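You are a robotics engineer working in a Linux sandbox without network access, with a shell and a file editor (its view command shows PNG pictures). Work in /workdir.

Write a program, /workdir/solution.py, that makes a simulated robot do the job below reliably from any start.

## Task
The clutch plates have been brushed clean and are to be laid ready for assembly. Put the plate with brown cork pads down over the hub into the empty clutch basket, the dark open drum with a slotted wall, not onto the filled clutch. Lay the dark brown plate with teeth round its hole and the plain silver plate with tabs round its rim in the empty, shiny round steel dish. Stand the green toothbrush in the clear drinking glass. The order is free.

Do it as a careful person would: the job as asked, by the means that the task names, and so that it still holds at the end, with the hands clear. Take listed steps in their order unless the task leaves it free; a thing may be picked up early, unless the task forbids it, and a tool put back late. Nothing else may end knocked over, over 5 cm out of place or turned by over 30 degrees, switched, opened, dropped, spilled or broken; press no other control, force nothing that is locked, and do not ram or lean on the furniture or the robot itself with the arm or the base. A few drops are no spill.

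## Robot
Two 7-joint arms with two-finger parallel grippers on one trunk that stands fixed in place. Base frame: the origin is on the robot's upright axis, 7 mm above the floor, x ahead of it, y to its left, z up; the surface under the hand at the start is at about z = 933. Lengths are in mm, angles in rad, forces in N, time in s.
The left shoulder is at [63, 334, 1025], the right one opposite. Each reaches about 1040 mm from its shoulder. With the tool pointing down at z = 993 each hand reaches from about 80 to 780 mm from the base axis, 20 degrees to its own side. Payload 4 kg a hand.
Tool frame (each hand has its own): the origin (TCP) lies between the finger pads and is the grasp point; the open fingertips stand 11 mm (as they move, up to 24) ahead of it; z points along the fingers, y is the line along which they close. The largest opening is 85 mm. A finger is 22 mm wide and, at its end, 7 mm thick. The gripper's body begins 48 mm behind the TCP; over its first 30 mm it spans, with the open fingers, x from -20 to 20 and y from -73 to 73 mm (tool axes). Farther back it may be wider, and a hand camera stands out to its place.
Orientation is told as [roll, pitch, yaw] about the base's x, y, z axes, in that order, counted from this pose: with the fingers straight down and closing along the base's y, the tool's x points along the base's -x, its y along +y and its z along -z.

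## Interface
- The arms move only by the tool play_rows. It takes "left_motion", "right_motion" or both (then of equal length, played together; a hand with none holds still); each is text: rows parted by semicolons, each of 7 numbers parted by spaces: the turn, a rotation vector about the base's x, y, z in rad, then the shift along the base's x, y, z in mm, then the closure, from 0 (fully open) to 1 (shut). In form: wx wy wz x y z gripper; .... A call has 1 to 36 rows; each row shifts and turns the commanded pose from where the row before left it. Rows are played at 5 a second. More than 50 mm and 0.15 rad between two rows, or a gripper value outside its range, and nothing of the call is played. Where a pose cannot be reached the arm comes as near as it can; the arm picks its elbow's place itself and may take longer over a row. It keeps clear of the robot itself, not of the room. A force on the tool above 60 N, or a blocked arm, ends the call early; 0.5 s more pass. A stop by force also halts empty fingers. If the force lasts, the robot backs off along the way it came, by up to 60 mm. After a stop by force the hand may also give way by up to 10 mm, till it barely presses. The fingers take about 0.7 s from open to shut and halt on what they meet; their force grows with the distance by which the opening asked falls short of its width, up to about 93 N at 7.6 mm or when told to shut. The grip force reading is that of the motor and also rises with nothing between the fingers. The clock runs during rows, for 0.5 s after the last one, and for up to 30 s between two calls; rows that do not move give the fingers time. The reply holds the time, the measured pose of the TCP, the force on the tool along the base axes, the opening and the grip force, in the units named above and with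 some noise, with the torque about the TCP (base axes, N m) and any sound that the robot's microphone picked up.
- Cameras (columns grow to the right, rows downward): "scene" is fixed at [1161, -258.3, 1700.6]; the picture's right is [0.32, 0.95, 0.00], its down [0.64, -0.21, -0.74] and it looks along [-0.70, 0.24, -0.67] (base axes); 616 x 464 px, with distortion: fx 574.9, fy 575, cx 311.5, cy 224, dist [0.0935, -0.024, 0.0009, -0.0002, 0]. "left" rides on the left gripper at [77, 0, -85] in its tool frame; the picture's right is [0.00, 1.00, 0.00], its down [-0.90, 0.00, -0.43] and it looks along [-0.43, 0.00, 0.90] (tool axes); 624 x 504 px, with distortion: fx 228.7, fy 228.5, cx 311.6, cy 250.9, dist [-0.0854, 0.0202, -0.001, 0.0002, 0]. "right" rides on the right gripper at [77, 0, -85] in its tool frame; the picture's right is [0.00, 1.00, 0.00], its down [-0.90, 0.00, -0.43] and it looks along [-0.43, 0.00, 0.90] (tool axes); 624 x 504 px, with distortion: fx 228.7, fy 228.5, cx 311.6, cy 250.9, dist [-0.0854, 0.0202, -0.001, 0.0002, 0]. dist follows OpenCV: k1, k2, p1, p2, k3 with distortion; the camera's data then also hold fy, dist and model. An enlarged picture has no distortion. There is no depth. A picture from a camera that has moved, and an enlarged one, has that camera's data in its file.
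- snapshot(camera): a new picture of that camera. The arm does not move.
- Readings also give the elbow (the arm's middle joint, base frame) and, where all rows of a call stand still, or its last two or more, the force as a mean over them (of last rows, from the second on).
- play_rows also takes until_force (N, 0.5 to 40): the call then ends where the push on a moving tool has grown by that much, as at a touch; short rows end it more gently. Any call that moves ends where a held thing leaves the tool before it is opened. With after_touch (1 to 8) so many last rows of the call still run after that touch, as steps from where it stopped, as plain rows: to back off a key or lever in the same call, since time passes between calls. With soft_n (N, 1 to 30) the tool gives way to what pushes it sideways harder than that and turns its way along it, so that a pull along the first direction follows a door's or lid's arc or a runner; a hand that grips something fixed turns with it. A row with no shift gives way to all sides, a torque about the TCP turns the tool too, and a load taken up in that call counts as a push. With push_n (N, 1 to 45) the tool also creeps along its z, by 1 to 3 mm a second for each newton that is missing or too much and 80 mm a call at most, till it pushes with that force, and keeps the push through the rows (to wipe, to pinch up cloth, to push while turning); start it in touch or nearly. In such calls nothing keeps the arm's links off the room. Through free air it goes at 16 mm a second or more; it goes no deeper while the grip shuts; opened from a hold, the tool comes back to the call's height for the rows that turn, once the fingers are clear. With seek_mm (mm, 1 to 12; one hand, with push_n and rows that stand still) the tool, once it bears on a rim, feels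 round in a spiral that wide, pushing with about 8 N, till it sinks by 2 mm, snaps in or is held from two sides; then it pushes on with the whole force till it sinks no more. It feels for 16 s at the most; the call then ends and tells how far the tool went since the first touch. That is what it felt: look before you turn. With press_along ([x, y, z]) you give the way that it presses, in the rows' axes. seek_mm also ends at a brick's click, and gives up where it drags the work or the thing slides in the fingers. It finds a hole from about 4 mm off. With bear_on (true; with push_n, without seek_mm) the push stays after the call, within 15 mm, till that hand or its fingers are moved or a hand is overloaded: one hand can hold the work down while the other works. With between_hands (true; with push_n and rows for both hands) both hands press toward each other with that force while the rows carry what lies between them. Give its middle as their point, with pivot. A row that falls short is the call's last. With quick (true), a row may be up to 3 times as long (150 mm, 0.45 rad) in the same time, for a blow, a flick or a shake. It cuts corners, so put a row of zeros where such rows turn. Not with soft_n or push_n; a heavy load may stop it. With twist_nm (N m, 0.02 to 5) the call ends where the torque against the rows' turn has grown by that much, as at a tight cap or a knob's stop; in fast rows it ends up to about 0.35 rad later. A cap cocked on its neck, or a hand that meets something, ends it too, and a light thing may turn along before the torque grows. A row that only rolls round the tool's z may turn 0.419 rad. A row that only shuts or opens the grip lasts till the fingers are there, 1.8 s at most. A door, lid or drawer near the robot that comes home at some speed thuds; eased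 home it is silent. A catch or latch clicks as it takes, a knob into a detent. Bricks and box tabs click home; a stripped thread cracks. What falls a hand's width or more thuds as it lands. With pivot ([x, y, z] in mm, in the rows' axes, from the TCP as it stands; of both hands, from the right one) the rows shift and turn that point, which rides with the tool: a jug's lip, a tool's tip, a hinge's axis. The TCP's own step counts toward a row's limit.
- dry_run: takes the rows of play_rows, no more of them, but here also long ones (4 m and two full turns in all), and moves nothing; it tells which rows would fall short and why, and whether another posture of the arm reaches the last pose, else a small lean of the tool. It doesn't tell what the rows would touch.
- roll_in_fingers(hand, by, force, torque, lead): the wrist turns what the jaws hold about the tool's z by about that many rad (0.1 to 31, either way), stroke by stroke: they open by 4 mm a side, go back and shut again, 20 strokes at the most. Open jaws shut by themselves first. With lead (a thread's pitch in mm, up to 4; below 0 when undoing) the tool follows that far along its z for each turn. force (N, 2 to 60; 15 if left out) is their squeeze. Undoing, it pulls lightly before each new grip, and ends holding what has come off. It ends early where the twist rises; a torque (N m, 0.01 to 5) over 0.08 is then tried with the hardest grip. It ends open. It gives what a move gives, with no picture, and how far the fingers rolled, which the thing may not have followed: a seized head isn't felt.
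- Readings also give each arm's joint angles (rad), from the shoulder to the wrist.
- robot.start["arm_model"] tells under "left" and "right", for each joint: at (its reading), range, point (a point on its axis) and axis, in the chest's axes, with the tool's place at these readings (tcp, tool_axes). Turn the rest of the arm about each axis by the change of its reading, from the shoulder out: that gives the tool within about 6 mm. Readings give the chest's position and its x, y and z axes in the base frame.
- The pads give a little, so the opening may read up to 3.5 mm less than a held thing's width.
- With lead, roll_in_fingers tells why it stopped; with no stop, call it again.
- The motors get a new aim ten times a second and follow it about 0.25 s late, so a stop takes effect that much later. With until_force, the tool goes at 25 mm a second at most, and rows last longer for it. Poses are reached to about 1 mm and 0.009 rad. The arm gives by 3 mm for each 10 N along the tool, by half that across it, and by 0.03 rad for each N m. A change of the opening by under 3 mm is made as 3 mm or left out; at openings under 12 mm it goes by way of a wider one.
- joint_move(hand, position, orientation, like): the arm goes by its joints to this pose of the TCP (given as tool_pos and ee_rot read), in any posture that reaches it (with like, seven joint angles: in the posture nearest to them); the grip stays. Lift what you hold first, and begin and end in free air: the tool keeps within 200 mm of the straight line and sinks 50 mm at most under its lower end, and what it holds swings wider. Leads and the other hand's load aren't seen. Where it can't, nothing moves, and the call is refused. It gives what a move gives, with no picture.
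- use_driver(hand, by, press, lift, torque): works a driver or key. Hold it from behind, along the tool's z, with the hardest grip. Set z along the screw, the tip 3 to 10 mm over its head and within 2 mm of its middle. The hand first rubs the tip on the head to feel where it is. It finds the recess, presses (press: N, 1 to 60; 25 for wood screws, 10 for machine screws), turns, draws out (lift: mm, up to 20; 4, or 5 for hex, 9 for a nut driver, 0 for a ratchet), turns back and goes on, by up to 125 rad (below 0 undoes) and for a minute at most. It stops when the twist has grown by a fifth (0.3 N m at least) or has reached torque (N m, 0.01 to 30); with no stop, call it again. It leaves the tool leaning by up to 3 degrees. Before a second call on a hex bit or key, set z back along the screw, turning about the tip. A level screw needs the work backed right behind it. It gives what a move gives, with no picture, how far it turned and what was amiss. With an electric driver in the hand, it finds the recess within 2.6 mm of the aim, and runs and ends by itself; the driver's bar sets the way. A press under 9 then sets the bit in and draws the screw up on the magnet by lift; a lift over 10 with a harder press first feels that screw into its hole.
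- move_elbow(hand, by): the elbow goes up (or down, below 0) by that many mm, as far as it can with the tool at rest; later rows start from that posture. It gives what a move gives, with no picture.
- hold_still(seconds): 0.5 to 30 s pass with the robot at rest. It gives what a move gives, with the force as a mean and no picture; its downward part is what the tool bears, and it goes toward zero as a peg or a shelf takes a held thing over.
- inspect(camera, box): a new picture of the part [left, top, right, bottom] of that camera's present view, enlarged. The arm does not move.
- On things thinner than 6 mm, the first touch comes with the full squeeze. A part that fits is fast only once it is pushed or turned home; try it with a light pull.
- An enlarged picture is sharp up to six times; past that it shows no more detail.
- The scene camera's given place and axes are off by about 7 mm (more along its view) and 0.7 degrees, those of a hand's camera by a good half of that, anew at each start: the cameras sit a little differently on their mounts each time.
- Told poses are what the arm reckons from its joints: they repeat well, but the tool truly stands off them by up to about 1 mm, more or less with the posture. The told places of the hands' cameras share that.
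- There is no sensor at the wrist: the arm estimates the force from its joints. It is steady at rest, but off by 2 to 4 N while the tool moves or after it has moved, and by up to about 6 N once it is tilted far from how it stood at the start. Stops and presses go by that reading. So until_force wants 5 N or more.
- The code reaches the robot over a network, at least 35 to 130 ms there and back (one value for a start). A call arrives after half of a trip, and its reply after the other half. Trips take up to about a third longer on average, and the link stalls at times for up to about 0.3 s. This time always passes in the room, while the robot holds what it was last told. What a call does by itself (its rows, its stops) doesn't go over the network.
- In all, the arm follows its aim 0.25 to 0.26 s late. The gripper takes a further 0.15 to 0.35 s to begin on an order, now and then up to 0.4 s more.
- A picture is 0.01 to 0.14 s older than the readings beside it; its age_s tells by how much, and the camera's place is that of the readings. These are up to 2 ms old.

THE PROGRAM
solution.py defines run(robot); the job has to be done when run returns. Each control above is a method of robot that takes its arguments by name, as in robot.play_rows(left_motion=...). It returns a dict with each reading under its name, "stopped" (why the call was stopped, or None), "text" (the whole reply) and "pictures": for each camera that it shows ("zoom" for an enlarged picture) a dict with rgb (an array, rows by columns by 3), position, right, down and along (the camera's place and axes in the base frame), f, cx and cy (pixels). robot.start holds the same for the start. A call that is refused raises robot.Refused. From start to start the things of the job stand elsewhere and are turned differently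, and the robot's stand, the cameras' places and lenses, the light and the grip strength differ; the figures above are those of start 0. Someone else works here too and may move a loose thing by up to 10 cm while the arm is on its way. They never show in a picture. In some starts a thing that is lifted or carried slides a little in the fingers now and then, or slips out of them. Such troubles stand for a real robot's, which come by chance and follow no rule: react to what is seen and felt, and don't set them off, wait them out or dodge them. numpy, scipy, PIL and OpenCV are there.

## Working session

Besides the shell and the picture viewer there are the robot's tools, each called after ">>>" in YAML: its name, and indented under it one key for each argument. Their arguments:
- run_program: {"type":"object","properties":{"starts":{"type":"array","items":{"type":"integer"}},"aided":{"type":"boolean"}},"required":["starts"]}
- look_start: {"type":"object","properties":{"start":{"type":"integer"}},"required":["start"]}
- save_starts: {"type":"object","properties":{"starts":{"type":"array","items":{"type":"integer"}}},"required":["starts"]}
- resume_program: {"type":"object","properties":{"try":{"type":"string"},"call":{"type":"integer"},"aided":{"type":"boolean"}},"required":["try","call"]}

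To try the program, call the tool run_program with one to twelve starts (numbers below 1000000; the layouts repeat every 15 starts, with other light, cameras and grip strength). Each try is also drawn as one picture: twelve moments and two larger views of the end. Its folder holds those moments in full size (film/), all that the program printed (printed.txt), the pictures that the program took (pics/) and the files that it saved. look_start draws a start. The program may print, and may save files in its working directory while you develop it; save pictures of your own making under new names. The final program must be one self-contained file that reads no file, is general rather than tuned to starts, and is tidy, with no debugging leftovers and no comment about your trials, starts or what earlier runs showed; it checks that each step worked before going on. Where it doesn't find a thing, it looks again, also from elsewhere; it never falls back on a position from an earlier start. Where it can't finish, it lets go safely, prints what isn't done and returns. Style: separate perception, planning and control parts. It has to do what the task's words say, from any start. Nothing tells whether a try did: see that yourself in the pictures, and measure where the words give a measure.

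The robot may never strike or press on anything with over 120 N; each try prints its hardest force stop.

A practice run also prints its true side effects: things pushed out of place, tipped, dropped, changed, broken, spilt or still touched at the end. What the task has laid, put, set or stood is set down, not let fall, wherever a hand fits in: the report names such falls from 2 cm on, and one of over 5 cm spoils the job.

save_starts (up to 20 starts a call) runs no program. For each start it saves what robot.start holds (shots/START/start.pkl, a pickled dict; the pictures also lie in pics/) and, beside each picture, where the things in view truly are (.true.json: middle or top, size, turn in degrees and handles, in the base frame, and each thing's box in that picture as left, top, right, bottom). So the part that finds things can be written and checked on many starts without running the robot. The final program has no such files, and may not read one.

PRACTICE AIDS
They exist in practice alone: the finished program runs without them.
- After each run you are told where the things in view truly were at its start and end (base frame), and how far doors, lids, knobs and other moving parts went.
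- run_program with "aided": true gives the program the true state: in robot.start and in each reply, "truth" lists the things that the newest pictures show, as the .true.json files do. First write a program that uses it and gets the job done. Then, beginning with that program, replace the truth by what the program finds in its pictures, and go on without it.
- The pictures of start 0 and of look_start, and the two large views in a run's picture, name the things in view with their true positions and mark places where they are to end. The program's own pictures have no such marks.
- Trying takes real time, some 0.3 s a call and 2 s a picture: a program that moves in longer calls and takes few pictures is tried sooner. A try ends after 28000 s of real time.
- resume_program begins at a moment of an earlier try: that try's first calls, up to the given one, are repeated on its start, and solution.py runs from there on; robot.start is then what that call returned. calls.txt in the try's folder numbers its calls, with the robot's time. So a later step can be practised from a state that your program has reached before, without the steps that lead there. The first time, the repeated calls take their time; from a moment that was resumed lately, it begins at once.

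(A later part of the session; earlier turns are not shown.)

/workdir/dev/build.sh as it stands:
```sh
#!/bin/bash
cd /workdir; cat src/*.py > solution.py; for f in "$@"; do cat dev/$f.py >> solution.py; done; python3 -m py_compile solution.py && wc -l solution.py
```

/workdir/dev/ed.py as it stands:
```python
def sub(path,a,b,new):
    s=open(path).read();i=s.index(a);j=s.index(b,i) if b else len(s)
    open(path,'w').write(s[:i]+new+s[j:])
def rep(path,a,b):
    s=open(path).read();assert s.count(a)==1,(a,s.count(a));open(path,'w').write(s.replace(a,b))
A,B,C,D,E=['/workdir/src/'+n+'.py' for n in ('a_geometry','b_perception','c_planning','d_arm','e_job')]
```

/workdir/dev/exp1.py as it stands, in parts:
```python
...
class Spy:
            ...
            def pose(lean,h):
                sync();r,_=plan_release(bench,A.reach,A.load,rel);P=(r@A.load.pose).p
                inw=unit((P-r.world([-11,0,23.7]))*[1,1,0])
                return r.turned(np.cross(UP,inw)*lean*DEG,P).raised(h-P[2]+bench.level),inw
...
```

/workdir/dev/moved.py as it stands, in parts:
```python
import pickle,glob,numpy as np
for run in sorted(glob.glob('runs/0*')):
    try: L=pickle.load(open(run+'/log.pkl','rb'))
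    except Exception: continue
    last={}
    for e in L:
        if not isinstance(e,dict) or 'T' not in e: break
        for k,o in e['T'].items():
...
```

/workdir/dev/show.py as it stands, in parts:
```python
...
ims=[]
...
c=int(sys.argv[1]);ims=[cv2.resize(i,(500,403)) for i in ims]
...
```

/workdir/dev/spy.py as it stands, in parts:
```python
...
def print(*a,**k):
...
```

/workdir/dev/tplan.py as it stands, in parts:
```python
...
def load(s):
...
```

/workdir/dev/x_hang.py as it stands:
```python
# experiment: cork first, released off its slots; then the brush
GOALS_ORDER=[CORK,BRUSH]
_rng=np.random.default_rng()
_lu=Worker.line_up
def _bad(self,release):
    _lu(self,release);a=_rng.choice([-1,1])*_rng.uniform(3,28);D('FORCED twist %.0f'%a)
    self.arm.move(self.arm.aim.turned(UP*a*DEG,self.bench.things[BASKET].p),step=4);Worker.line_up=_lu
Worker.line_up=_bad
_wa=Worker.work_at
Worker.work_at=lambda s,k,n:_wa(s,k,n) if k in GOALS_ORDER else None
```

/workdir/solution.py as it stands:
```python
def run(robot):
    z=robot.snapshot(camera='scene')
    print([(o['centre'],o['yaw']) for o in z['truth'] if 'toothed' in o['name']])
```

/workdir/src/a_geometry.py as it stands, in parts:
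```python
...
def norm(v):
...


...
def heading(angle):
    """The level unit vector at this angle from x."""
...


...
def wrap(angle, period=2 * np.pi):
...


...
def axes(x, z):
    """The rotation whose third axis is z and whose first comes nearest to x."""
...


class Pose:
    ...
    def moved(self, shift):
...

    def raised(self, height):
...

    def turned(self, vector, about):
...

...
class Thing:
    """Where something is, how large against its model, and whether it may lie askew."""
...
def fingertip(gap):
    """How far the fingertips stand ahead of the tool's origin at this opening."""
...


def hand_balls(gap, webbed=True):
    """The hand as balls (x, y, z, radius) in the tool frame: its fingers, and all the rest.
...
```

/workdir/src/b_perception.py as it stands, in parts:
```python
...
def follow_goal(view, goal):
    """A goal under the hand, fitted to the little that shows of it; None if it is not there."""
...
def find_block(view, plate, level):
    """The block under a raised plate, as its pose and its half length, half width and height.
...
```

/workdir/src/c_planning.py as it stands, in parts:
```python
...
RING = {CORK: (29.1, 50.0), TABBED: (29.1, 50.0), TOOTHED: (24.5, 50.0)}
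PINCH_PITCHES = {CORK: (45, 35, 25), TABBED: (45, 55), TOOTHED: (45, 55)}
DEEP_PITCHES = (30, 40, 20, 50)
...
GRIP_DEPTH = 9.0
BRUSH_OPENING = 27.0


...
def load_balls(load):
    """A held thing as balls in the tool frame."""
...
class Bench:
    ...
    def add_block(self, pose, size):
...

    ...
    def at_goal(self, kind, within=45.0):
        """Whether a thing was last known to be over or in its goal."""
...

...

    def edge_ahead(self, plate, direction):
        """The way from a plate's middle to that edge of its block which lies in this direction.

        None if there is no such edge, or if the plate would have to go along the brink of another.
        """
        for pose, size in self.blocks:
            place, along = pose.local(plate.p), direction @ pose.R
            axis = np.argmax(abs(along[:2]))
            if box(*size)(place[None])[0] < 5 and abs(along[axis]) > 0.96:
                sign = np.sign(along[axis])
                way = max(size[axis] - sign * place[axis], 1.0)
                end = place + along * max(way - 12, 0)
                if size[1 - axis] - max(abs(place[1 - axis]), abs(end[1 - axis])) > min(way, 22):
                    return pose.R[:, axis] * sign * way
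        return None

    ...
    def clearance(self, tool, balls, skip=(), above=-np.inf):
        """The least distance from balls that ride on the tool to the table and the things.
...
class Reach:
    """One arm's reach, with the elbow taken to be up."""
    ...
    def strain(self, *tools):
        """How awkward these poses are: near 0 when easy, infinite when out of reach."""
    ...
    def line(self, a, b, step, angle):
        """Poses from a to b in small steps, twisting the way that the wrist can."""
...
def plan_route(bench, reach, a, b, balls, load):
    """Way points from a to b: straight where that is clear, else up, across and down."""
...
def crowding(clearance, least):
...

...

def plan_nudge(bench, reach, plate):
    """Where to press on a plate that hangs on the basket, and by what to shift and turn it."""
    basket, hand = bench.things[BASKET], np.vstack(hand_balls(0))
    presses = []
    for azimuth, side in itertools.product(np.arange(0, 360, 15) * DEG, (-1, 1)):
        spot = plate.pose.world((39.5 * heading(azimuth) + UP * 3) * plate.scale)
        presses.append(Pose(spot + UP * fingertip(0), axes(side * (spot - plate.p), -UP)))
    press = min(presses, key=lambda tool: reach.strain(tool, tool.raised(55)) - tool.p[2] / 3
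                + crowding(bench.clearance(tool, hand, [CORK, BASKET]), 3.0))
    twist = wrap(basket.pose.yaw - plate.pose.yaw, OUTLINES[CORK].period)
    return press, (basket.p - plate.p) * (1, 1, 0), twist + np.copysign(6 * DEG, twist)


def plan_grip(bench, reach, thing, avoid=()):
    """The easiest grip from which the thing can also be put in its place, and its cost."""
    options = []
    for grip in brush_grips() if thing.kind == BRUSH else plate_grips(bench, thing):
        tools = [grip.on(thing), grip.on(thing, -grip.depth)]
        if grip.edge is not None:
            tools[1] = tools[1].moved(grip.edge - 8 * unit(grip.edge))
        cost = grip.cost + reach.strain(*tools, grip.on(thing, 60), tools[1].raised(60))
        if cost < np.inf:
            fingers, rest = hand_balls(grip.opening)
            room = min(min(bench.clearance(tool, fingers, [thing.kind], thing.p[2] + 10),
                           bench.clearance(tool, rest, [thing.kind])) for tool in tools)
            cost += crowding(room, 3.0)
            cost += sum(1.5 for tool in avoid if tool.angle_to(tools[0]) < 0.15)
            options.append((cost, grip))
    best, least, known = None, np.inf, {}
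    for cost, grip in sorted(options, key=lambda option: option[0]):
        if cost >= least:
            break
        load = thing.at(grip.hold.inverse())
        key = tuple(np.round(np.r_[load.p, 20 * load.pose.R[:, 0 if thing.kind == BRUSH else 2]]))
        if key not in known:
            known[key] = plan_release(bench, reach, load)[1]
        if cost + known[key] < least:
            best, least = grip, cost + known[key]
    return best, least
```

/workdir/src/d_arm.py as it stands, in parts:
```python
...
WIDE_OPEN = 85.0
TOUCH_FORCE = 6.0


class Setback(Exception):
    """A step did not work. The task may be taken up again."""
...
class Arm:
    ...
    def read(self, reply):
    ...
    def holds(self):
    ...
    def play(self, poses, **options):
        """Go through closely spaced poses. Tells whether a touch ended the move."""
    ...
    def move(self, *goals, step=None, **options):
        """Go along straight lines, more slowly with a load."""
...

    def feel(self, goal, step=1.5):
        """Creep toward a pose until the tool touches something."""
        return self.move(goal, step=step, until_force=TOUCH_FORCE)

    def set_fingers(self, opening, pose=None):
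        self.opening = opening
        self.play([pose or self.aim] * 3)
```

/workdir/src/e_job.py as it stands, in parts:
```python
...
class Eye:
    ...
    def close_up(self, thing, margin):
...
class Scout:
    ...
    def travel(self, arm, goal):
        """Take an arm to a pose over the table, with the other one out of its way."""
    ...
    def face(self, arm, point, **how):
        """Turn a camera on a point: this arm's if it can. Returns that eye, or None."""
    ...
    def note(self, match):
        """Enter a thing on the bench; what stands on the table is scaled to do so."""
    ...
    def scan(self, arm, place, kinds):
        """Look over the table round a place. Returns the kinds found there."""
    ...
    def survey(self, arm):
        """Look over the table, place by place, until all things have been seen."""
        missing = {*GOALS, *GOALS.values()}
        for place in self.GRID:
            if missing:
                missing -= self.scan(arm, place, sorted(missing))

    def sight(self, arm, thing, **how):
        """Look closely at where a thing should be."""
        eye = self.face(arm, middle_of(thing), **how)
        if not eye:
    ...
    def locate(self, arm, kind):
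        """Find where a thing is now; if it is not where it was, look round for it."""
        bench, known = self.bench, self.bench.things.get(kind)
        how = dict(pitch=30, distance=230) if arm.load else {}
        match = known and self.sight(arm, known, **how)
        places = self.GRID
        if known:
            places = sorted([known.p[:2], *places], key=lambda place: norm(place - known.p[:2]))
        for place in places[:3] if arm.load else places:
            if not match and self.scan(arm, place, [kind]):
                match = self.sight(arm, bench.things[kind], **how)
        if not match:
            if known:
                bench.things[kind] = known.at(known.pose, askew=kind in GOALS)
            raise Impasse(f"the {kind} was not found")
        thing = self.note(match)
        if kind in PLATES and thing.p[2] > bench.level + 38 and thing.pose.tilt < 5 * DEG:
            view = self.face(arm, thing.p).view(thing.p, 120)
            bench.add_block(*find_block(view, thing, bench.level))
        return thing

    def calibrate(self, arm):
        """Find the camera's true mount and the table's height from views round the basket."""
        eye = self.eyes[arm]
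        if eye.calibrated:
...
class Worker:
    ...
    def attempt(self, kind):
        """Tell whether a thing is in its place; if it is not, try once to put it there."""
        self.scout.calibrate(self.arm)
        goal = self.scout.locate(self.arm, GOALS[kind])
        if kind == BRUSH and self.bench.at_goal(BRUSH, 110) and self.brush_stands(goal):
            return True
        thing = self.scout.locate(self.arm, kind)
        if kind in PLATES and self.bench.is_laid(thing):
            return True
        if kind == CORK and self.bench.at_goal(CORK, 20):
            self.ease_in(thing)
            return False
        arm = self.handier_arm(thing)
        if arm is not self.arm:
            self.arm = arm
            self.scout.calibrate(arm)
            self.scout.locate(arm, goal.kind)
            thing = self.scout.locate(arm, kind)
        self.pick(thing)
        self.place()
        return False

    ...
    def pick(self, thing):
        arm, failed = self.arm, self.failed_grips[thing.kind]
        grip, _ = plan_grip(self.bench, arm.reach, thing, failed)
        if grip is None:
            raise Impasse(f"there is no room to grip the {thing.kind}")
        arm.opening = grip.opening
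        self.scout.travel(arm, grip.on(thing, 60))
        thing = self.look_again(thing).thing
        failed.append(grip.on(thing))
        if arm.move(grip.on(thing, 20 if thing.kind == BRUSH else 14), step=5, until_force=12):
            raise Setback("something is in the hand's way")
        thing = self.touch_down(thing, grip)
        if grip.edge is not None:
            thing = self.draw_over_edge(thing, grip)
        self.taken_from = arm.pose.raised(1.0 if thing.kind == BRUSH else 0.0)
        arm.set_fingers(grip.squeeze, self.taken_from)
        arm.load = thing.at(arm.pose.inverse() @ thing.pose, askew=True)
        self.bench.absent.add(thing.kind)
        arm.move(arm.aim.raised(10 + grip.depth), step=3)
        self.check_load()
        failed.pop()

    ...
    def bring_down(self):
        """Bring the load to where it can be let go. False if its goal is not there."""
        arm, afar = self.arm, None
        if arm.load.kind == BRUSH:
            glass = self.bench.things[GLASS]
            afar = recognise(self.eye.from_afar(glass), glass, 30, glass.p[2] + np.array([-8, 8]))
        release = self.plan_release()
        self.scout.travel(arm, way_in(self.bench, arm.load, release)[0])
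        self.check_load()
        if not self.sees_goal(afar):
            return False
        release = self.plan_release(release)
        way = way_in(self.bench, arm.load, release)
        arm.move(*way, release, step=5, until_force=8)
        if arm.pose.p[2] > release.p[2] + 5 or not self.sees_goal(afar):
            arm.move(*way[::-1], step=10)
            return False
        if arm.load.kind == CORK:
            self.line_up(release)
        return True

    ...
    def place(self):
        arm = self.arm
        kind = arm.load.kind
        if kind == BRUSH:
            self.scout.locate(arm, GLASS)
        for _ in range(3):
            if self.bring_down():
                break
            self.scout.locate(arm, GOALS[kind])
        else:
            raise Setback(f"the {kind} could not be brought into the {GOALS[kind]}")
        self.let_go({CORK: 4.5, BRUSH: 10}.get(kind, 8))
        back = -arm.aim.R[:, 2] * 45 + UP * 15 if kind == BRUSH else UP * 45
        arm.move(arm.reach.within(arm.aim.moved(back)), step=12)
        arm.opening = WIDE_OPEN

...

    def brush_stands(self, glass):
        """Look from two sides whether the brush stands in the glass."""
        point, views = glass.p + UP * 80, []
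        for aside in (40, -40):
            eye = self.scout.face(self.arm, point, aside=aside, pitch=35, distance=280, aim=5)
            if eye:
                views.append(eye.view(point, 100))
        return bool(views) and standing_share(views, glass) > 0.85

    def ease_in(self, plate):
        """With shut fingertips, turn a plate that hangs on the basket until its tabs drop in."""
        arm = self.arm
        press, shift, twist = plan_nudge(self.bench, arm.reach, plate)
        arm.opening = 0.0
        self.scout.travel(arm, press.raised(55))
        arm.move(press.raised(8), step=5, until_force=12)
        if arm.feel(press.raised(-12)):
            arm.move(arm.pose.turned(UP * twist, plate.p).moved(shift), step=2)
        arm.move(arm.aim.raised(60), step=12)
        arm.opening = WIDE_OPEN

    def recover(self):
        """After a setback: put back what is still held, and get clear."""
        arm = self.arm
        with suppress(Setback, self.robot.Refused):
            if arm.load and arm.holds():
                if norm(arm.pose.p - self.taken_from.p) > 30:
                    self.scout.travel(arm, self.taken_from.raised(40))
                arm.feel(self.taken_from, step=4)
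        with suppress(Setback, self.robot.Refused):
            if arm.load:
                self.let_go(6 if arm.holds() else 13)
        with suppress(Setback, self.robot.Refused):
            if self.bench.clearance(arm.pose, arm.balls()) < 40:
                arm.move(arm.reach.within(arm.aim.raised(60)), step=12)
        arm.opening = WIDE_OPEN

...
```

```bash
cd /workdir && ls runs/016_start8; cat > dev/t.py <<'EOF'
__name__='x';exec(open('/workdir/dev/tplan.py').read())
st,b=load(8);R=Reach(st,'left');b.blocks=[]
L=pickle.load(open('runs/016_start8/log.pkl','rb'));e={q['n']:q for q in L}
l=e[181]['load'];ld=Thing(l[0],Pose(*l[1:3]),l[3]);a=Pose(e[169]['p']+[0,0,-9],e[169]['R']);g=Pose(e[181]['p'],e[181]['R'])
balls=np.vstack([*hand_balls(7),load_balls(ld)])
print([(c[1],c[7][0],Pose(*c[7]).tilt) for q in L for c in q['calls'] if c[7] and c[1]==TOOTHED])
b.things[CORK]=b.things[CORK].at(b.things[BASKET].pose.raised(27))
for dz in (0,-5.5):
  b.things[TOOTHED]=b.things[TOOTHED].at(b.things[TOOTHED].pose.raised(dz))
  r=plan_route(b,R,a,g,balls,ld);print([p.p.round(0) for p in r],[(p@ld.pose).yaw/DEG for p in r])
  for u,v in itertools.pairwise([a]+r):
    print([round(float(b.clearance(t,balls,[k for k in b.things if k!=TOOTHED],2000))) for t in R.line(u,v,28,.14)])
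EOF
python3 dev/t.py; python3 dev/show.py 3 016_start8:181,184,198
```

```text
calls.txt
debug.txt
film
film.png
log.pkl
pics
printed.txt
solution.py
[('toothed plate', array([486.88, -54.44, 977.45]), np.float64(0.0))]
[array([416., 104., 995.]), array([ 277.,  -89., 1034.]), array([ 296., -310., 1089.]), array([ 296., -310., 1089.])] [np.float64(123.09375708342725), np.float64(32.86808665406051), np.float64(-59.515572573930285), np.float64(-59.515572573930285)]
[33]
[21, 22, 35, 54, 75, 85, 90, 97, 91, 82, 79, 82]
[83, 92, 107, 127, 150, 176, 193, 202, 212, 222, 234, 248]
[248]
[array([416., 104., 995.]), array([ 277.,  -89., 1034.]), array([ 296., -310., 1089.]), array([ 296., -310., 1089.])] [np.float64(123.09375708342725), np.float64(32.86808665406051), np.float64(-59.515572573930285), np.float64(-59.515572573930285)]
[33]
[21, 22, 35, 55, 76, 86, 92, 99, 93, 85, 81, 85]
[87, 95, 111, 130, 154, 179, 197, 205, 215, 225, 237, 248]
[248]
```

View /workdir/dev/a.png

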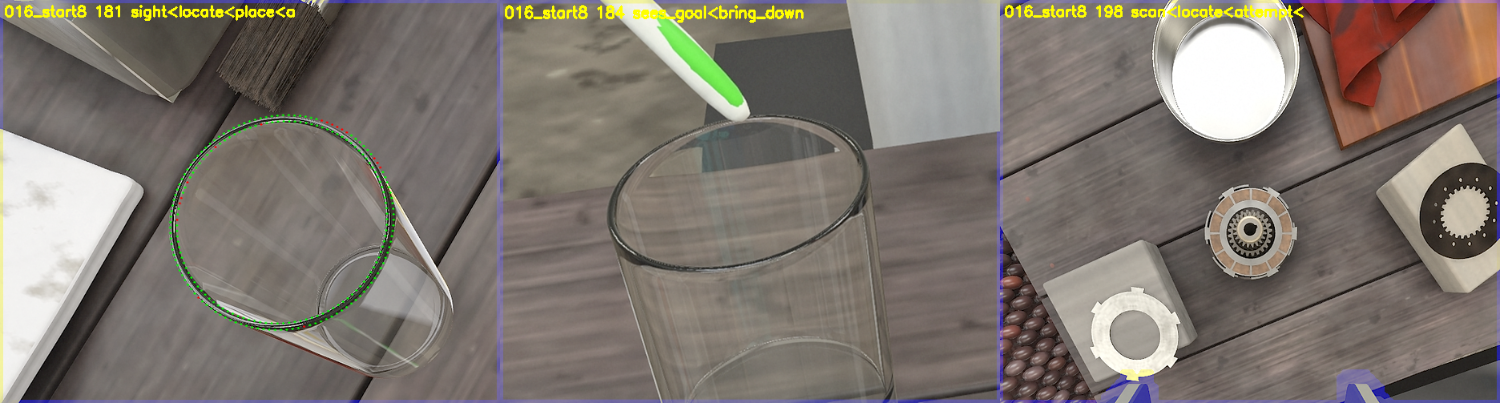

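```bash
cd /workdir && python3 - <<'EOF'
exec(open('/workdir/dev/ed.py').read())
sub(D,'    def feel','    def set_fingers','''    def feel(self, goal, step=1.5, force=6.0):
        """Creep toward a pose. Tells whether the tool touched something on the way.

        The force reading drifts, so a stop counts only if another go gets no further.
        """
        for go in range(8):
            before = self.pose
            if not self.move(goal, step=step, until_force=force):
                return False
            if go and norm(goal.p - before.p) - norm(goal.p - self.pose.p) < 0.5:
                break
        return True

''')
rep(D,"TOUCH_FORCE = 6.0\n","")
rep(E,"if arm.move(grip.on(thing, 20 if thing.kind == BRUSH else 14), step=5, until_force=12):","if arm.feel(grip.on(thing, 20 if thing.kind == BRUSH else 14), step=5, force=10):")
rep(E,"        arm.move(*way, release, step=5, until_force=8)\n        if arm.pose.p[2]","        arm.move(*way, step=6)\n        arm.feel(release, step=5, force=8)\n        if arm.pose.p[2]")
rep(E,'''        arm.set_fingers(grip.squeeze, self.taken_from)
''','''        arm.set_fingers(grip.squeeze, self.taken_from)
        if not arm.holds():
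            raise Setback(f"the fingers missed the {thing.kind}")
''')
rep(E,'''        thing = self.note(match)
        if kind in PLATES and thing.p[2] > bench.level + 38 and thing.pose.tilt < 5 * DEG:
            view = self.face(arm, thing.p).view(thing.p, 120)
            bench.add_block(*find_block(view, thing, bench.level))
        return thing
''','''        thing = self.note(match)
        self.map_block(arm, thing)
        return thing

    def map_block(self, arm, thing):
        """If a thing is a plate that lies on a block, enter that on the bench."""
        if self.bench.is_on_block(thing) and (eye := self.face(arm, thing.p)):
            self.bench.add_block(*find_block(eye.view(thing.p, 120), thing, self.bench.level))
''')
rep(C,'''    def edge_ahead''','''    def is_on_block(self, thing):
        """Whether a thing is a plate that lies flat and raised, but not on one of the goals."""
        return (thing.kind in PLATES and thing.p[2] > self.level + 28 and thing.pose.tilt < 5 * DEG
                and all(norm((thing.p - other.p)[:2]) > 70 for other in self.things.values()
                        if other.kind in GOALS.values()))

    def edge_ahead''')
rep(E,'''                missing -= self.scan(arm, place, sorted(missing))
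''','''                missing -= self.scan(arm, place, sorted(missing))
        self.calibrate(arm)
        for thing in filter(self.bench.is_on_block, list(self.bench.things.values())):
            self.locate(arm, thing.kind)
''')
rep(E,'''until all things have been seen."""''','''until all things and blocks have been seen."""''')
rep(E,'''        goal = self.scout.locate(self.arm, GOALS[kind])
        if kind == BRUSH and self.bench.at_goal(BRUSH, 110) and self.brush_stands(goal):''','''        covered = kind == CORK and self.bench.at_goal(CORK, 70)
        if not covered:
            self.scout.locate(self.arm, GOALS[kind])
        if kind == BRUSH and self.bench.at_goal(BRUSH, 110) and self.brush_stands():''')
rep(E,"            self.scout.locate(arm, goal.kind)\n","            self.scout.locate(arm, GOALS[kind])\n")
rep(E,'''    def brush_stands(self, glass):
        """Look from two sides whether the brush stands in the glass."""
''','''    def brush_stands(self):
        """Look from two sides whether the brush stands in the glass."""
        glass = self.bench.things[GLASS]
''')
rep(E,"glass, 30, glass.p[2] + np.array([-8, 8]))","glass, 35, glass.p[2] + np.array([-8, 8]))")
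sub(E,'    def ease_in','    def recover','''    def ease_in(self, plate):
        """With both fingertips on a plate that hangs on the basket, turn it until it drops in."""
        arm, basket = self.arm, self.bench.things[BASKET]
        basket = follow_goal(self.eye.close_up(basket, 10), basket) or basket
        press, sweep = plan_nudge(self.bench, arm.reach, plate)
        arm.opening = NUDGE_OPENING * plate.scale
        self.scout.travel(arm, press.raised(55))
        arm.feel(press.raised(8), step=5, force=10)
        if arm.feel(press.raised(-12)):
            pressed = arm.pose.raised(-1.5)
            centred = pressed.moved((basket.p - plate.p) * (1, 1, 0))
            arm.move(pressed, *(centred.turned(UP * angle, basket.p)
                                for angle in np.linspace(0, sweep, 28)), step=2)
        arm.move(arm.aim.raised(60), step=12)
        arm.opening = WIDE_OPEN

''')
sub(C,'def plan_nudge','def plan_grip','''def plan_nudge(bench, reach, plate):
    """How to press on a plate that hangs on the basket, and a turn that takes it past the slots."""
    opening = NUDGE_OPENING * plate.scale
    hand = np.vstack(hand_balls(opening))
    period = OUTLINES[CORK].period
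    sweep = np.copysign(1.1 * period, wrap(bench.things[BASKET].pose.yaw - plate.pose.yaw, period))
    top = plate.p + UP * (3 + fingertip(opening) + 40 * np.sin(plate.pose.tilt))

    def cost(tool):
        tools = [tool.turned(UP * angle, top) for angle in np.linspace(0, sweep, 5)]
        room = min(bench.clearance(other, hand, [CORK, BASKET]) for other in tools)
        slope = abs(tool.R[:, 1] @ plate.pose.R[:, 2])
        return reach.strain(*tools, tool.raised(55)) + crowding(room, 3.0) - 10 * slope

    presses = [Pose(top, axes(heading(yaw), -UP)) for yaw in np.arange(0, 360, 15) * DEG]
    return min(presses, key=cost), sweep


''')
rep(C,"BRUSH_OPENING = 27.0\n","BRUSH_OPENING, NUDGE_OPENING = 27.0, 66.0\n")
s=open('dev/x_hang.py').read()
s=s.replace("GOALS_ORDER=[CORK,BRUSH]","GOALS_ORDER=[CORK]").replace("uniform(3,28)","uniform(9,28)")+"_LIMIT=260\n"
open('dev/x_hang.py','w').write(s)
EOF
dev/build.sh spy x_hang
```

```text
1815 solution.py
```

>>> run_program:
  starts: [0,4,5,8]
  aided: true

```text
start 0: the program ran to its end; ended at 129 s after 89 calls; force stops 0; side effects: none; picture: runs/018_start0/film.png
truly, at the start (base frame, mm): cork-lined clutch plate middle [695.0, 202.0, 935.0], turned 35.0 degrees; clutch basket top [562.0, 66.0, 936.0], turned -94.0 degrees; toothed clutch plate middle [477.0, -128.0, 979.0], turned -94.0 degrees; steel parts dish middle [718.0, 15.0, 954.0], turned -94.0 degrees; tabbed clutch plate middle [515.0, 242.0, 984.0], turned -94.0 degrees; green toothbrush middle [382.0, 206.0, 940.0], turned 118.0 degrees; tumbler middle [475.0, -292.0, 979.0], turned 57.0 degrees; wood offcut middle [477.0, -128.0, 955.0], turned -4.0 degrees; wood offcut middle [545.0, 248.0, 958.0], turned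 -94.0 degrees; empty clutch basket middle [562.0, 66.0, 958.0], turned -94.0 degrees
truly, at the end (base frame, mm): cork-lined clutch plate middle [563.0, 66.0, 937.0], turned -94.0 degrees; clutch basket top [562.0, 67.0, 936.0], turned -94.0 degrees; toothed clutch plate middle [477.0, -128.0, 979.0], turned -94.0 degrees; steel parts dish middle [718.0, 15.0, 954.0], turned -94.0 degrees; tabbed clutch plate middle [515.0, 242.0, 984.0], turned -94.0 degrees; green toothbrush middle [382.0, 206.0, 940.0], turned 118.0 degrees; tumbler middle [475.0, -292.0, 979.0], turned 57.0 degrees; oiling brush middle [531.0, -598.0, 940.0], turned 86.0 degrees
Done.

start 4: the program ran to its end; ended at 192 s after 124 calls; force stops 0; side effects: none; picture: runs/018_start4/film.png
truly, at the start (base frame, mm): cork-lined clutch plate middle [691.0, 406.0, 937.0], turned -99.0 degrees; clutch basket top [574.0, 170.0, 938.0], turned -87.0 degrees; toothed clutch plate middle [515.0, -33.0, 981.0], turned -87.0 degrees; steel parts dish middle [736.0, 139.0, 956.0], turned -87.0 degrees; tabbed clutch plate middle [505.0, 338.0, 986.0], turned -87.0 degrees; green toothbrush middle [342.0, 70.0, 943.0], turned 105.0 degrees; tumbler middle [516.0, -210.0, 981.0], turned -164.0 degrees; wood offcut middle [515.0, -33.0, 958.0], turned 3.0 degrees; empty clutch basket middle [574.0, 170.0, 961.0], turned -87.0 degrees; hardwood board middle [772.0, -67.0, 941.0], turned -87.0 degrees; red rag middle [793.0, -36.0, 952.0], its own corners [[656.0, -7.0, 948.0], [737.0, -133.0, 948.0], [914.0, -108.0, 945.0], [803.0, 63.0, 943.0]], 54% lying open
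truly, at the end (base frame, mm): cork-lined clutch plate middle [575.0, 169.0, 940.0], turned -26.0 degrees; clutch basket top [575.0, 169.0, 938.0], turned -87.0 degrees; toothed clutch plate middle [515.0, -33.0, 981.0], turned -87.0 degrees; steel parts dish middle [736.0, 139.0, 956.0], turned -87.0 degrees; tabbed clutch plate middle [505.0, 338.0, 986.0], turned -87.0 degrees; green toothbrush middle [342.0, 70.0, 943.0], turned 105.0 degrees; tumbler middle [516.0, -210.0, 981.0], turned -164.0 degrees
cork plate: stopped in row 4 (left hand): the held thing left the tool
cork plate: the cork plate has moved
Done.

start 5: the program ran to its end; ended at 131 s after 85 calls; force stops 0; side effects: none; picture: runs/018_start5/film.png
truly, at the start (base frame, mm): cork-lined clutch plate middle [735.0, 219.0, 949.0], turned 22.0 degrees; clutch basket top [518.0, 54.0, 950.0], turned -96.0 degrees; toothed clutch plate middle [426.0, -137.0, 993.0], turned -96.0 degrees; steel parts dish middle [673.0, -4.0, 969.0], turned -96.0 degrees; tabbed clutch plate middle [478.0, 231.0, 998.0], turned -96.0 degrees; green toothbrush middle [324.0, 85.0, 955.0], turned -77.0 degrees; tumbler middle [332.0, -348.0, 994.0], turned 134.0 degrees; wood offcut middle [426.0, -137.0, 970.0], turned -6.0 degrees; wood offcut middle [508.0, 236.0, 973.0], turned -96.0 degrees; empty clutch basket middle [518.0, 54.0, 973.0], turned -96.0 degrees; hardwood board middle [674.0, -214.0, 954.0], turned -96.0 degrees; red rag middle [700.0, -187.0, 965.0], its own corners [[569.0, -135.0, 961.0], [628.0, -272.0, 961.0], [807.0, -278.0, 959.0], [726.0, -91.0, 955.0]], 54% lying open
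truly, at the end (base frame, mm): cork-lined clutch plate middle [518.0, 53.0, 952.0], turned -95.0 degrees; clutch basket top [518.0, 54.0, 950.0], turned -96.0 degrees; toothed clutch plate middle [426.0, -137.0, 993.0], turned -96.0 degrees; steel parts dish middle [673.0, -4.0, 969.0], turned -96.0 degrees; tabbed clutch plate middle [478.0, 231.0, 998.0], turned -96.0 degrees; green toothbrush middle [324.0, 85.0, 955.0], turned -77.0 degrees; tumbler middle [332.0, -348.0, 994.0], turned 134.0 degrees; oiling brush middle [463.0, -609.0, 955.0], turned 84.0 degrees; steel wash tray middle [569.0, -611.0, 985.0], turned -96.0 degrees
Done.

start 8: the program ran to its end; ended at 164 s after 110 calls; force stops 0; side effects: none; picture: runs/018_start8/film.png
truly, at the start (base frame, mm): cork-lined clutch plate middle [764.0, 306.0, 939.0], turned -127.0 degrees; clutch basket top [549.0, 148.0, 941.0], turned -88.0 degrees; toothed clutch plate middle [486.0, -55.0, 983.0], turned -88.0 degrees; steel parts dish middle [710.0, 114.0, 959.0], turned -88.0 degrees; tabbed clutch plate middle [483.0, 317.0, 988.0], turned -88.0 degrees; green toothbrush middle [416.0, 104.0, 945.0], turned 123.0 degrees; tumbler middle [460.0, -360.0, 984.0], turned -53.0 degrees; wood offcut middle [486.0, -55.0, 960.0], turned 2.0 degrees; empty clutch basket middle [549.0, 148.0, 963.0], turned -88.0 degrees
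truly, at the end (base frame, mm): cork-lined clutch plate middle [550.0, 147.0, 942.0], turned -148.0 degrees; clutch basket top [550.0, 148.0, 941.0], turned -88.0 degrees; toothed clutch plate middle [486.0, -55.0, 983.0], turned -88.0 degrees; steel parts dish middle [710.0, 114.0, 959.0], turned -88.0 degrees; tabbed clutch plate middle [483.0, 317.0, 988.0], turned -88.0 degrees; green toothbrush middle [467.0, 138.0, 945.0], turned 125.0 degrees; tumbler middle [460.0, -360.0, 984.0], turned -53.0 degrees
truly, parts that move: idle screw of the near carburettor turns from 0 (shut) to 720 (open) degrees: 0 at the start, 0 to 0 on the way, 0 at the end
cork plate: stopped in row 4 (left hand): the held thing left the tool
Done.
```

```bash
cd /workdir && ls runs | tail -6 && wc -l src/*.py solution.py && for s in 0 4 5 8; do awk '/FORCED/{f=1} f' runs/018_start$s/debug.txt | grep -E "FORCED|cork" | cut -c1-110 | sed 's/recognis //'; done; python3 dev/moved.py | grep ^018
```

```text
016_start8
017_start8
018_start0
018_start4
018_start5
018_start8
   168 src/a_geometry.py
   514 src/b_perception.py
   459 src/c_planning.py
   119 src/d_arm.py
   473 src/e_job.py
  1815 solution.py
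  3548 total
 97.6 #74 FORCED twist 11
100.2 #76 let go cork p 562,67,977 t0 s0.959 E 1.7,1.1,19.2 y0 T0
104.9 #79   [sight] sup 0.97 vis 1.00 cork p 561,66,956 t0 s0.959 E 0.3,0.1,-1.8 y0 T0
124.8 #88   [sight] sup 0.91 vis 1.00 cork p 562,65,935 t0 s0.959 E -0.3,-0.1,-0.9 y0 T0
159.0 #109 FORCED twist 10
161.6 #111 let go cork p 573,169,978 t0 s0.962 E -1.1,-0.8,17.8 y-0 T1
166.6 #114   [sight] sup 0.95 vis 1.00 cork p 574,170,960 t0 s0.962 E -0.4,0.0,-0.3 y-1 T1
187.5 #123   [sight] sup 0.92 vis 1.00 cork p 575,168,938 t0 s0.962 E 0.3,-0.2,0.3 y0 T0
 99.2 #70 FORCED twist 24
102.6 #72 let go cork p 518,55,991 t0 s0.968 E 1.3,1.0,18.3 y-0 T0
107.0 #75   [sight] sup 0.97 vis 1.00 cork p 517,53,972 t0 s0.968 E 0.2,-0.4,-0.6 y0 T0
126.9 #84   [sight] sup 0.91 vis 1.00 cork p 517,53,949 t0 s0.968 E -0.2,0.2,-0.0 y-0 T0
130.9 #95 FORCED twist -13
133.9 #97 let go cork p 548,147,983 t0 s0.984 E -1.9,-0.6,19.1 y-1 T0
139.5 #100   [sight] sup 0.98 vis 1.00 cork p 549,147,963 t0 s0.984 E -0.5,-0.9,-0.6 y0 T0
159.7 #109   [sight] sup 0.88 vis 1.00 cork p 549,147,940 t0 s0.984 E -0.3,0.0,-0.5 y0 T0
018_start4 76 cork plate [693. 409. 937.] [ -7. -79.   0.] 0.0 look_again<touch_down<pic [710. 444. 976.]
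018_start8 30 toothbrush [416. 104. 945.] [51. 34.  0.] 2.0 sight<calibrate<survey<ru [450. 126. 990.]
```

```bash
cd /workdir && python3 - <<'EOF'
exec(open('/workdir/dev/ed.py').read())
rep(C,"CORK: (45, 35, 25),","CORK: (45, 35, 25, 12),")
EOF
cat > dev/x_drop.py <<'EOF'
# experiment: let each thing go once, somewhere on its way
_rng=np.random.default_rng();_done=set();_tr=Arm.travel;_LIMIT=900
def _drop(self,bench,goal):
    if not self.load or self.load.kind in _done: return _tr(self,bench,goal)
    _done.add(self.load.kind)
    way=[self.aim]+plan_route(bench,self.reach,self.aim,goal,self.balls(),self.load)
    path=[t for a,b in itertools.pairwise(way) for t in self.reach.line(a,b,20,.12)]
    want=_rng.uniform(30,min(190,norm((goal.p-self.aim.p)[:2])))
    far=[norm(((t@self.load.pose).p-(self.aim@self.load.pose).p)[:2])>want for t in path]
    self.play(path[:(far+[True]).index(True)+1]);o=self.opening
    self.set_fingers(self.gap+12);self.set_fingers(o)
    raise Setback('FORCED DROP at %d'%want)
Arm.travel=_drop
EOF
cat > dev/sum.py <<'EOF'
import sys,glob,re,pickle,numpy as np
# per run: did it end with everything in place (truth as last seen), and the setbacks
for run in sorted(glob.glob('runs/%s_*'%sys.argv[1])):
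    L=open(run+'/debug.txt').read().splitlines()
    print(run[5:],L[-1][:12],'|',' | '.join(l.split()[1]+' '+l.split('PRINT ')[1].replace(' plate','').replace('the ','')[:48] for l in L if 'PRINT' in l))
EOF
dev/build.sh spy x_drop
```

```text
1817 solution.py
```

>>> run_program:
  starts: [1,3,7,10,12,14]
  aided: true

```text
start 1: the program ran to its end; ended at 476 s after 319 calls; force stops 0; side effects: none; picture: runs/019_start1/film.png
truly, at the start (base frame, mm): cork-lined clutch plate middle [704.0, 329.0, 944.0], turned 168.0 degrees; clutch basket top [580.0, 99.0, 945.0], turned -89.0 degrees; toothed clutch plate middle [514.0, -103.0, 988.0], turned -89.0 degrees; steel parts dish middle [741.0, 62.0, 963.0], turned -89.0 degrees; tabbed clutch plate middle [517.0, 269.0, 993.0], turned -89.0 degrees; green toothbrush middle [357.0, 147.0, 950.0], turned -115.0 degrees; tumbler middle [453.0, -457.0, 988.0], turned -118.0 degrees; wood offcut middle [514.0, -103.0, 965.0], turned 1.0 degrees; empty clutch basket middle [580.0, 99.0, 967.0], turned -89.0 degrees
truly, at the end (base frame, mm): cork-lined clutch plate middle [578.0, 99.0, 947.0], turned 90.0 degrees; clutch basket top [579.0, 99.0, 945.0], turned -89.0 degrees; toothed clutch plate middle [748.0, 62.0, 959.0], turned -70.0 degrees; steel parts dish middle [741.0, 62.0, 963.0], turned -89.0 degrees; tabbed clutch plate middle [742.0, 59.0, 957.0], turned -61.0 degrees; green toothbrush middle [458.0, -484.0, 1034.0], turned -81.0 degrees; tumbler middle [453.0, -457.0, 988.0], turned -118.0 degrees
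truly, parts that move: idle screw of the near carburettor turns from 0 (shut) to 720 (open) degrees: 0 at the start, 0 to 0 on the way, 0 at the end
tabbed plate: FORCED DROP at 93
toothed plate: FORCED DROP at 43
cork plate: FORCED DROP at 141
toothbrush: FORCED DROP at 166
Done.

start 3: the program ran to its end; ended at 740 s after 422 calls; force stops 0; side effects: toothbrush on the floor; picture: runs/019_start3/film.png
truly, at the start (base frame, mm): cork-lined clutch plate middle [674.0, 333.0, 935.0], turned -158.0 degrees; clutch basket top [545.0, 104.0, 936.0], turned -90.0 degrees; toothed clutch plate middle [473.0, -96.0, 979.0], turned -90.0 degrees; steel parts dish middle [704.0, 62.0, 954.0], turned -90.0 degrees; tabbed clutch plate middle [486.0, 276.0, 984.0], turned -90.0 degrees; green toothbrush middle [332.0, 159.0, 940.0], turned -101.0 degrees; tumbler middle [343.0, -286.0, 979.0], turned 171.0 degrees; wood offcut middle [473.0, -96.0, 956.0], turned 0.0 degrees; empty clutch basket middle [545.0, 104.0, 959.0], turned -90.0 degrees
truly, at the end (base frame, mm): cork-lined clutch plate middle [543.0, 105.0, 938.0], turned 149.0 degrees; clutch basket top [544.0, 104.0, 936.0], turned -90.0 degrees; toothed clutch plate middle [708.0, 63.0, 949.0], turned 161.0 degrees; steel parts dish middle [704.0, 62.0, 954.0], turned -90.0 degrees; tabbed clutch plate middle [705.0, 59.0, 948.0], turned -110.0 degrees; green toothbrush middle [316.0, -340.0, -1.0], turned -75.0 degrees; tumbler middle [343.0, -286.0, 979.0], turned 171.0 degrees
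tabbed plate: FORCED DROP at 121
toothed plate: FORCED DROP at 145
cork plate: FORCED DROP at 40
toothbrush: FORCED DROP at 168
toothbrush: the toothbrush has moved
toothbrush: it found no way there; nothing moved
toothbrush: the toothbrush has moved
toothbrush: the toothbrush has moved
toothbrush: the toothbrush has moved
toothbrush: the toothbrush has moved
toothbrush: the toothbrush has moved
toothbrush: the toothbrush has moved
toothbrush: the toothbrush has moved
toothbrush: the toothbrush has moved
toothbrush: the toothbrush has moved
toothbrush: the toothbrush has moved
Not done: the toothbrush is not in the glass (the toothbrush has moved).

start 7: the program ran to its end; ended at 905 s after 474 calls; force stops 0; side effects: toothbrush on the floor; picture: runs/019_start7/film.png
truly, at the start (base frame, mm): cork-lined clutch plate middle [818.0, 183.0, 938.0], turned 161.0 degrees; clutch basket top [585.0, 76.0, 940.0], turned -93.0 degrees; toothed clutch plate middle [505.0, -121.0, 983.0], turned -93.0 degrees; steel parts dish middle [743.0, 28.0, 958.0], turned -93.0 degrees; tabbed clutch plate middle [534.0, 250.0, 988.0], turned -93.0 degrees; green toothbrush middle [418.0, 118.0, 944.0], turned 89.0 degrees; tumbler middle [362.0, -338.0, 983.0], turned 90.0 degrees; wood offcut middle [505.0, -121.0, 959.0], turned -3.0 degrees; wood offcut middle [565.0, 257.0, 962.0], turned -93.0 degrees; empty clutch basket middle [585.0, 76.0, 961.0], turned -93.0 degrees
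truly, at the end (base frame, mm): cork-lined clutch plate middle [584.0, 76.0, 941.0], turned 87.0 degrees; clutch basket top [585.0, 76.0, 940.0], turned -93.0 degrees; toothed clutch plate middle [747.0, 27.0, 953.0], turned -50.0 degrees; steel parts dish middle [743.0, 28.0, 958.0], turned -93.0 degrees; tabbed clutch plate middle [743.0, 26.0, 952.0], turned -51.0 degrees; green toothbrush middle [181.0, -259.0, 2.0], turned 15.0 degrees; tumbler middle [362.0, -338.0, 983.0], turned 90.0 degrees; wood offcut middle [564.0, 257.0, 962.0], turned -93.0 degrees; empty clutch basket middle [585.0, 76.0, 961.0], turned -93.0 degrees; oiling brush middle [571.0, -589.0, 944.0], turned 87.0 degrees
truly, parts that move: idle screw of the near carburettor turns from 0 (shut) to 720 (open) degrees: 0 at the start, 0 to 0 on the way, 0 at the end
tabbed plate: the tabbed plate has moved
tabbed plate: FORCED DROP at 54
tabbed plate: the fingers missed the tabbed plate
toothed plate: stopped in row 5 (left hand): the held thing left the tool
toothed plate: stopped in row 10 (left hand): the held thing left the tool
cork plate: stopped in row 10 (left hand): the held thing left the tool
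cork plate: stopped in row 4 (left hand): the held thing left the tool
toothbrush: FORCED DROP at 183
toothbrush: the toothbrush was not found
toothbrush: the toothbrush was not found
TIME LIMIT

start 10: the program ran to its end; ended at 455 s after 320 calls; force stops 0; side effects: none; picture: runs/019_start10/film.png
truly, at the start (base frame, mm): cork-lined clutch plate middle [762.0, 183.0, 944.0], turned -64.0 degrees; clutch basket top [569.0, 64.0, 945.0], turned -95.0 degrees; toothed clutch plate middle [484.0, -130.0, 988.0], turned -95.0 degrees; steel parts dish middle [726.0, 11.0, 963.0], turned -95.0 degrees; tabbed clutch plate middle [523.0, 239.0, 993.0], turned -95.0 degrees; green toothbrush middle [419.0, 172.0, 949.0], turned 63.0 degrees; tumbler middle [498.0, -383.0, 988.0], turned 148.0 degrees; wood offcut middle [484.0, -130.0, 965.0], turned -5.0 degrees; empty clutch basket middle [569.0, 64.0, 967.0], turned -95.0 degrees
truly, at the end (base frame, mm): cork-lined clutch plate middle [569.0, 64.0, 947.0], turned -95.0 degrees; clutch basket top [569.0, 64.0, 945.0], turned -95.0 degrees; toothed clutch plate middle [731.0, 16.0, 959.0], turned 176.0 degrees; steel parts dish middle [726.0, 11.0, 963.0], turned -95.0 degrees; tabbed clutch plate middle [729.0, 12.0, 957.0], turned -51.0 degrees; green toothbrush middle [504.0, -409.0, 1034.0], turned -78.0 degrees; tumbler middle [498.0, -383.0, 988.0], turned 148.0 degrees; oiling brush middle [535.0, -600.0, 950.0], turned 85.0 degrees
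tabbed plate: FORCED DROP at 89
toothed plate: FORCED DROP at 84
cork plate: FORCED DROP at 106
toothbrush: FORCED DROP at 178
Done.

start 12: the program ran to its end; ended at 798 s after 489 calls; force stops 0; side effects: toothbrush on the floor; toothbrush was dropped, not set down; picture: runs/019_start12/film.png
truly, at the start (base frame, mm): cork-lined clutch plate middle [750.0, 336.0, 940.0], turned 64.0 degrees; clutch basket top [556.0, 157.0, 941.0], turned -88.0 degrees; toothed clutch plate middle [493.0, -45.0, 984.0], turned -88.0 degrees; steel parts dish middle [717.0, 123.0, 959.0], turned -88.0 degrees; tabbed clutch plate middle [490.0, 326.0, 989.0], turned -88.0 degrees; green toothbrush middle [370.0, -85.0, 945.0], turned -88.0 degrees; tumbler middle [438.0, -258.0, 984.0], turned -166.0 degrees; wood offcut middle [493.0, -45.0, 960.0], turned 2.0 degrees; empty clutch basket middle [556.0, 157.0, 964.0], turned -88.0 degrees
truly, at the end (base frame, mm): cork-lined clutch plate middle [554.0, 157.0, 943.0], turned 32.0 degrees; clutch basket top [554.0, 157.0, 941.0], turned -88.0 degrees; toothed clutch plate middle [720.0, 124.0, 954.0], turned 159.0 degrees; steel parts dish middle [717.0, 123.0, 959.0], turned -88.0 degrees; tabbed clutch plate middle [720.0, 126.0, 953.0], turned -79.0 degrees; green toothbrush middle [242.0, -185.0, 4.0], turned 72.0 degrees; tumbler middle [438.0, -258.0, 984.0], turned -166.0 degrees
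tabbed plate: FORCED DROP at 46
toothed plate: FORCED DROP at 125
cork plate: FORCED DROP at 186
toothbrush: FORCED DROP at 114
toothbrush: the toothbrush has moved
toothbrush: the toothbrush has moved
toothbrush: the toothbrush has moved
toothbrush: the toothbrush has moved
toothbrush: the fingers came down on top of the toothbrush
toothbrush: the toothbrush has moved
toothbrush: the fingers came down on top of the toothbrush
toothbrush: the fingers came down on top of the toothbrush
toothbrush: the toothbrush has moved
toothbrush: the toothbrush has moved
toothbrush: the fingers came down on top of the toothbrush
toothbrush: the fingers came down on top of the toothbrush
Not done: the toothbrush is not in the glass (the fingers came down on top of the toothbrush).

start 14: the program ran to its end; ended at 589 s after 404 calls; force stops 0; side effects: none; picture: runs/019_start14/film.png
truly, at the start (base frame, mm): cork-lined clutch plate middle [783.0, 331.0, 943.0], turned -158.0 degrees; clutch basket top [588.0, 115.0, 944.0], turned -85.0 degrees; toothed clutch plate middle [536.0, -91.0, 987.0], turned -85.0 degrees; steel parts dish middle [751.0, 89.0, 962.0], turned -85.0 degrees; tabbed clutch plate middle [513.0, 280.0, 992.0], turned -85.0 degrees; green toothbrush middle [411.0, 141.0, 948.0], turned 100.0 degrees; tumbler middle [548.0, -326.0, 987.0], turned -41.0 degrees; wood offcut middle [536.0, -91.0, 963.0], turned 5.0 degrees; wood offcut middle [543.0, 291.0, 966.0], turned -85.0 degrees; empty clutch basket middle [588.0, 115.0, 967.0], turned -85.0 degrees
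truly, at the end (base frame, mm): cork-lined clutch plate middle [583.0, 115.0, 946.0], turned 156.0 degrees; clutch basket top [584.0, 115.0, 944.0], turned -85.0 degrees; toothed clutch plate middle [752.0, 84.0, 957.0], turned -125.0 degrees; steel parts dish middle [751.0, 89.0, 962.0], turned -85.0 degrees; tabbed clutch plate middle [755.0, 87.0, 956.0], turned -172.0 degrees; green toothbrush middle [567.0, -351.0, 1030.0], turned -54.0 degrees; tumbler middle [548.0, -327.0, 987.0], turned -41.0 degrees
tabbed plate: stopped in row 6 (left hand): the held thing left the tool
tabbed plate: FORCED DROP at 47
tabbed plate: stopped in row 6 (left hand): the held thing left the tool
tabbed plate: stopped in row 13 (left hand): the held thing left the tool
toothed plate: stopped in row 7 (left hand): the held thing left the tool
toothed plate: FORCED DROP at 180
cork plate: FORCED DROP at 110
toothbrush: FORCED DROP at 103
Done.
```

```bash
cd /workdir && for s in 1 3 7 10 12 14; do awk '/toothbrush: FORCED/{f=1} f' runs/019_start$s/debug.txt | grep toothb | grep -v PRINT | cut -c1-110 | sed 's/recognis //' | head -4; echo; done
```

```text
414.5 #286 let go toothb 341,-31,991 t14 s1.004 E 8.0,1.5,49.1 y4 T0
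423.4 #291   [sight] sup 0.95 vis 1.00 toothb 335,-33,942 t0 s1.004 E 1.9,-0.7,0.8 y-0 T0
431.3 #293   [look_again] sup 0.96 vis 1.00 toothb 335,-34,942 t0 s1.004 E 1.2,-1.0,0.8 y-0 T0
433.9 #295   [look_again] sup 1.00 vis 0.82 toothb 334,-35,942 t0 s1.004 E 0.5,-2.0,0.8 y-0 T0

433.5 #304 let go toothb 277,-2,991 t18 s1.012 E -38.3,337.3,993.9 y-13 T178
441.0 #309   [sight] NONE toothb 277,-2,991 t18 s1.012 E -38.3,337.3,993.9 y-13 T178
470.2 #318   [scan] sup 0.86 vis 1.00 toothb 581,-116,933 t0 s1.012 E 265.8,223.8,935.8 y-16 T178
480.1 #320   [sight] sup 0.86 vis 1.00 toothb 582,-146,933 t0 s1.012 E 266.9,193.6,935.8 y165 T178

541.4 #388 let go toothb 335,-59,999 t22 s0.999 E 157.4,128.1,957.2 y32 T71
550.2 #393   [sight] NONE toothb 335,-59,999 t22 s0.999 E 157.4,128.1,957.2 y32 T71
654.2 #416   [scan] sup 0.78 vis 1.00 toothb 656,-710,936 t0 s0.999 E 477.1,-520.3,896.3 y-88 T69
670.8 #419   [sight] NONE toothb 656,-710,936 t0 s0.999 E 477.1,-519.3,896.3 y-89 T69

396.5 #287 let go toothb 432,-20,1023 t21 s1.005 E -2.4,1.4,81.7 y-0 T0
404.7 #292   [sight] sup 0.96 vis 1.00 toothb 434,-22,942 t0 s1.005 E -0.6,-0.4,0.5 y-0 T0
412.8 #294   [look_again] sup 0.97 vis 1.00 toothb 435,-22,942 t0 s1.005 E 0.8,-0.4,0.5 y-1 T0
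415.3 #296   [look_again] sup 0.96 vis 1.00 toothb 435,-22,942 t0 s1.005 E 0.1,-0.4,0.5 y-1 T0

476.1 #343 let go toothb 277,-162,1024 t23 s1.012 E 35.8,22.6,1021.1 y-136 T178
482.5 #348   [sight] NONE toothb 277,-162,1024 t23 s1.012 E 35.8,22.6,1021.1 y-136 T178
511.4 #357   [scan] sup 0.82 vis 1.00 toothb 605,-92,939 t0 s1.012 E 363.0,92.2,936.5 y20 T178
521.1 #359   [sight] sup 0.85 vis 1.00 toothb 606,-92,939 t0 s1.012 E 364.8,92.5,936.5 y20 T178

524.6 #371 let go toothb 464,46,986 t15 s1.011 E -8.6,10.1,40.9 y-17 T178
533.9 #376   [sight] sup 0.97 vis 1.00 toothb 471,34,942 t0 s1.011 E -1.1,-1.3,-3.7 y-1 T178
543.1 #378   [look_again] sup 0.97 vis 1.00 toothb 471,33,942 t0 s1.011 E -1.8,-2.7,-3.7 y-1 T178
545.7 #380   [look_again] sup 0.99 vis 1.00 toothb 471,32,942 t0 s1.011 E -1.8,-3.4,-3.7 y-1 T178
```

```bash
cd /workdir && python3 dev/show.py 3 019_start3:309,320 019_start7:393,416 019_start12:359 019_start14:376
```

```text
(no output)
```

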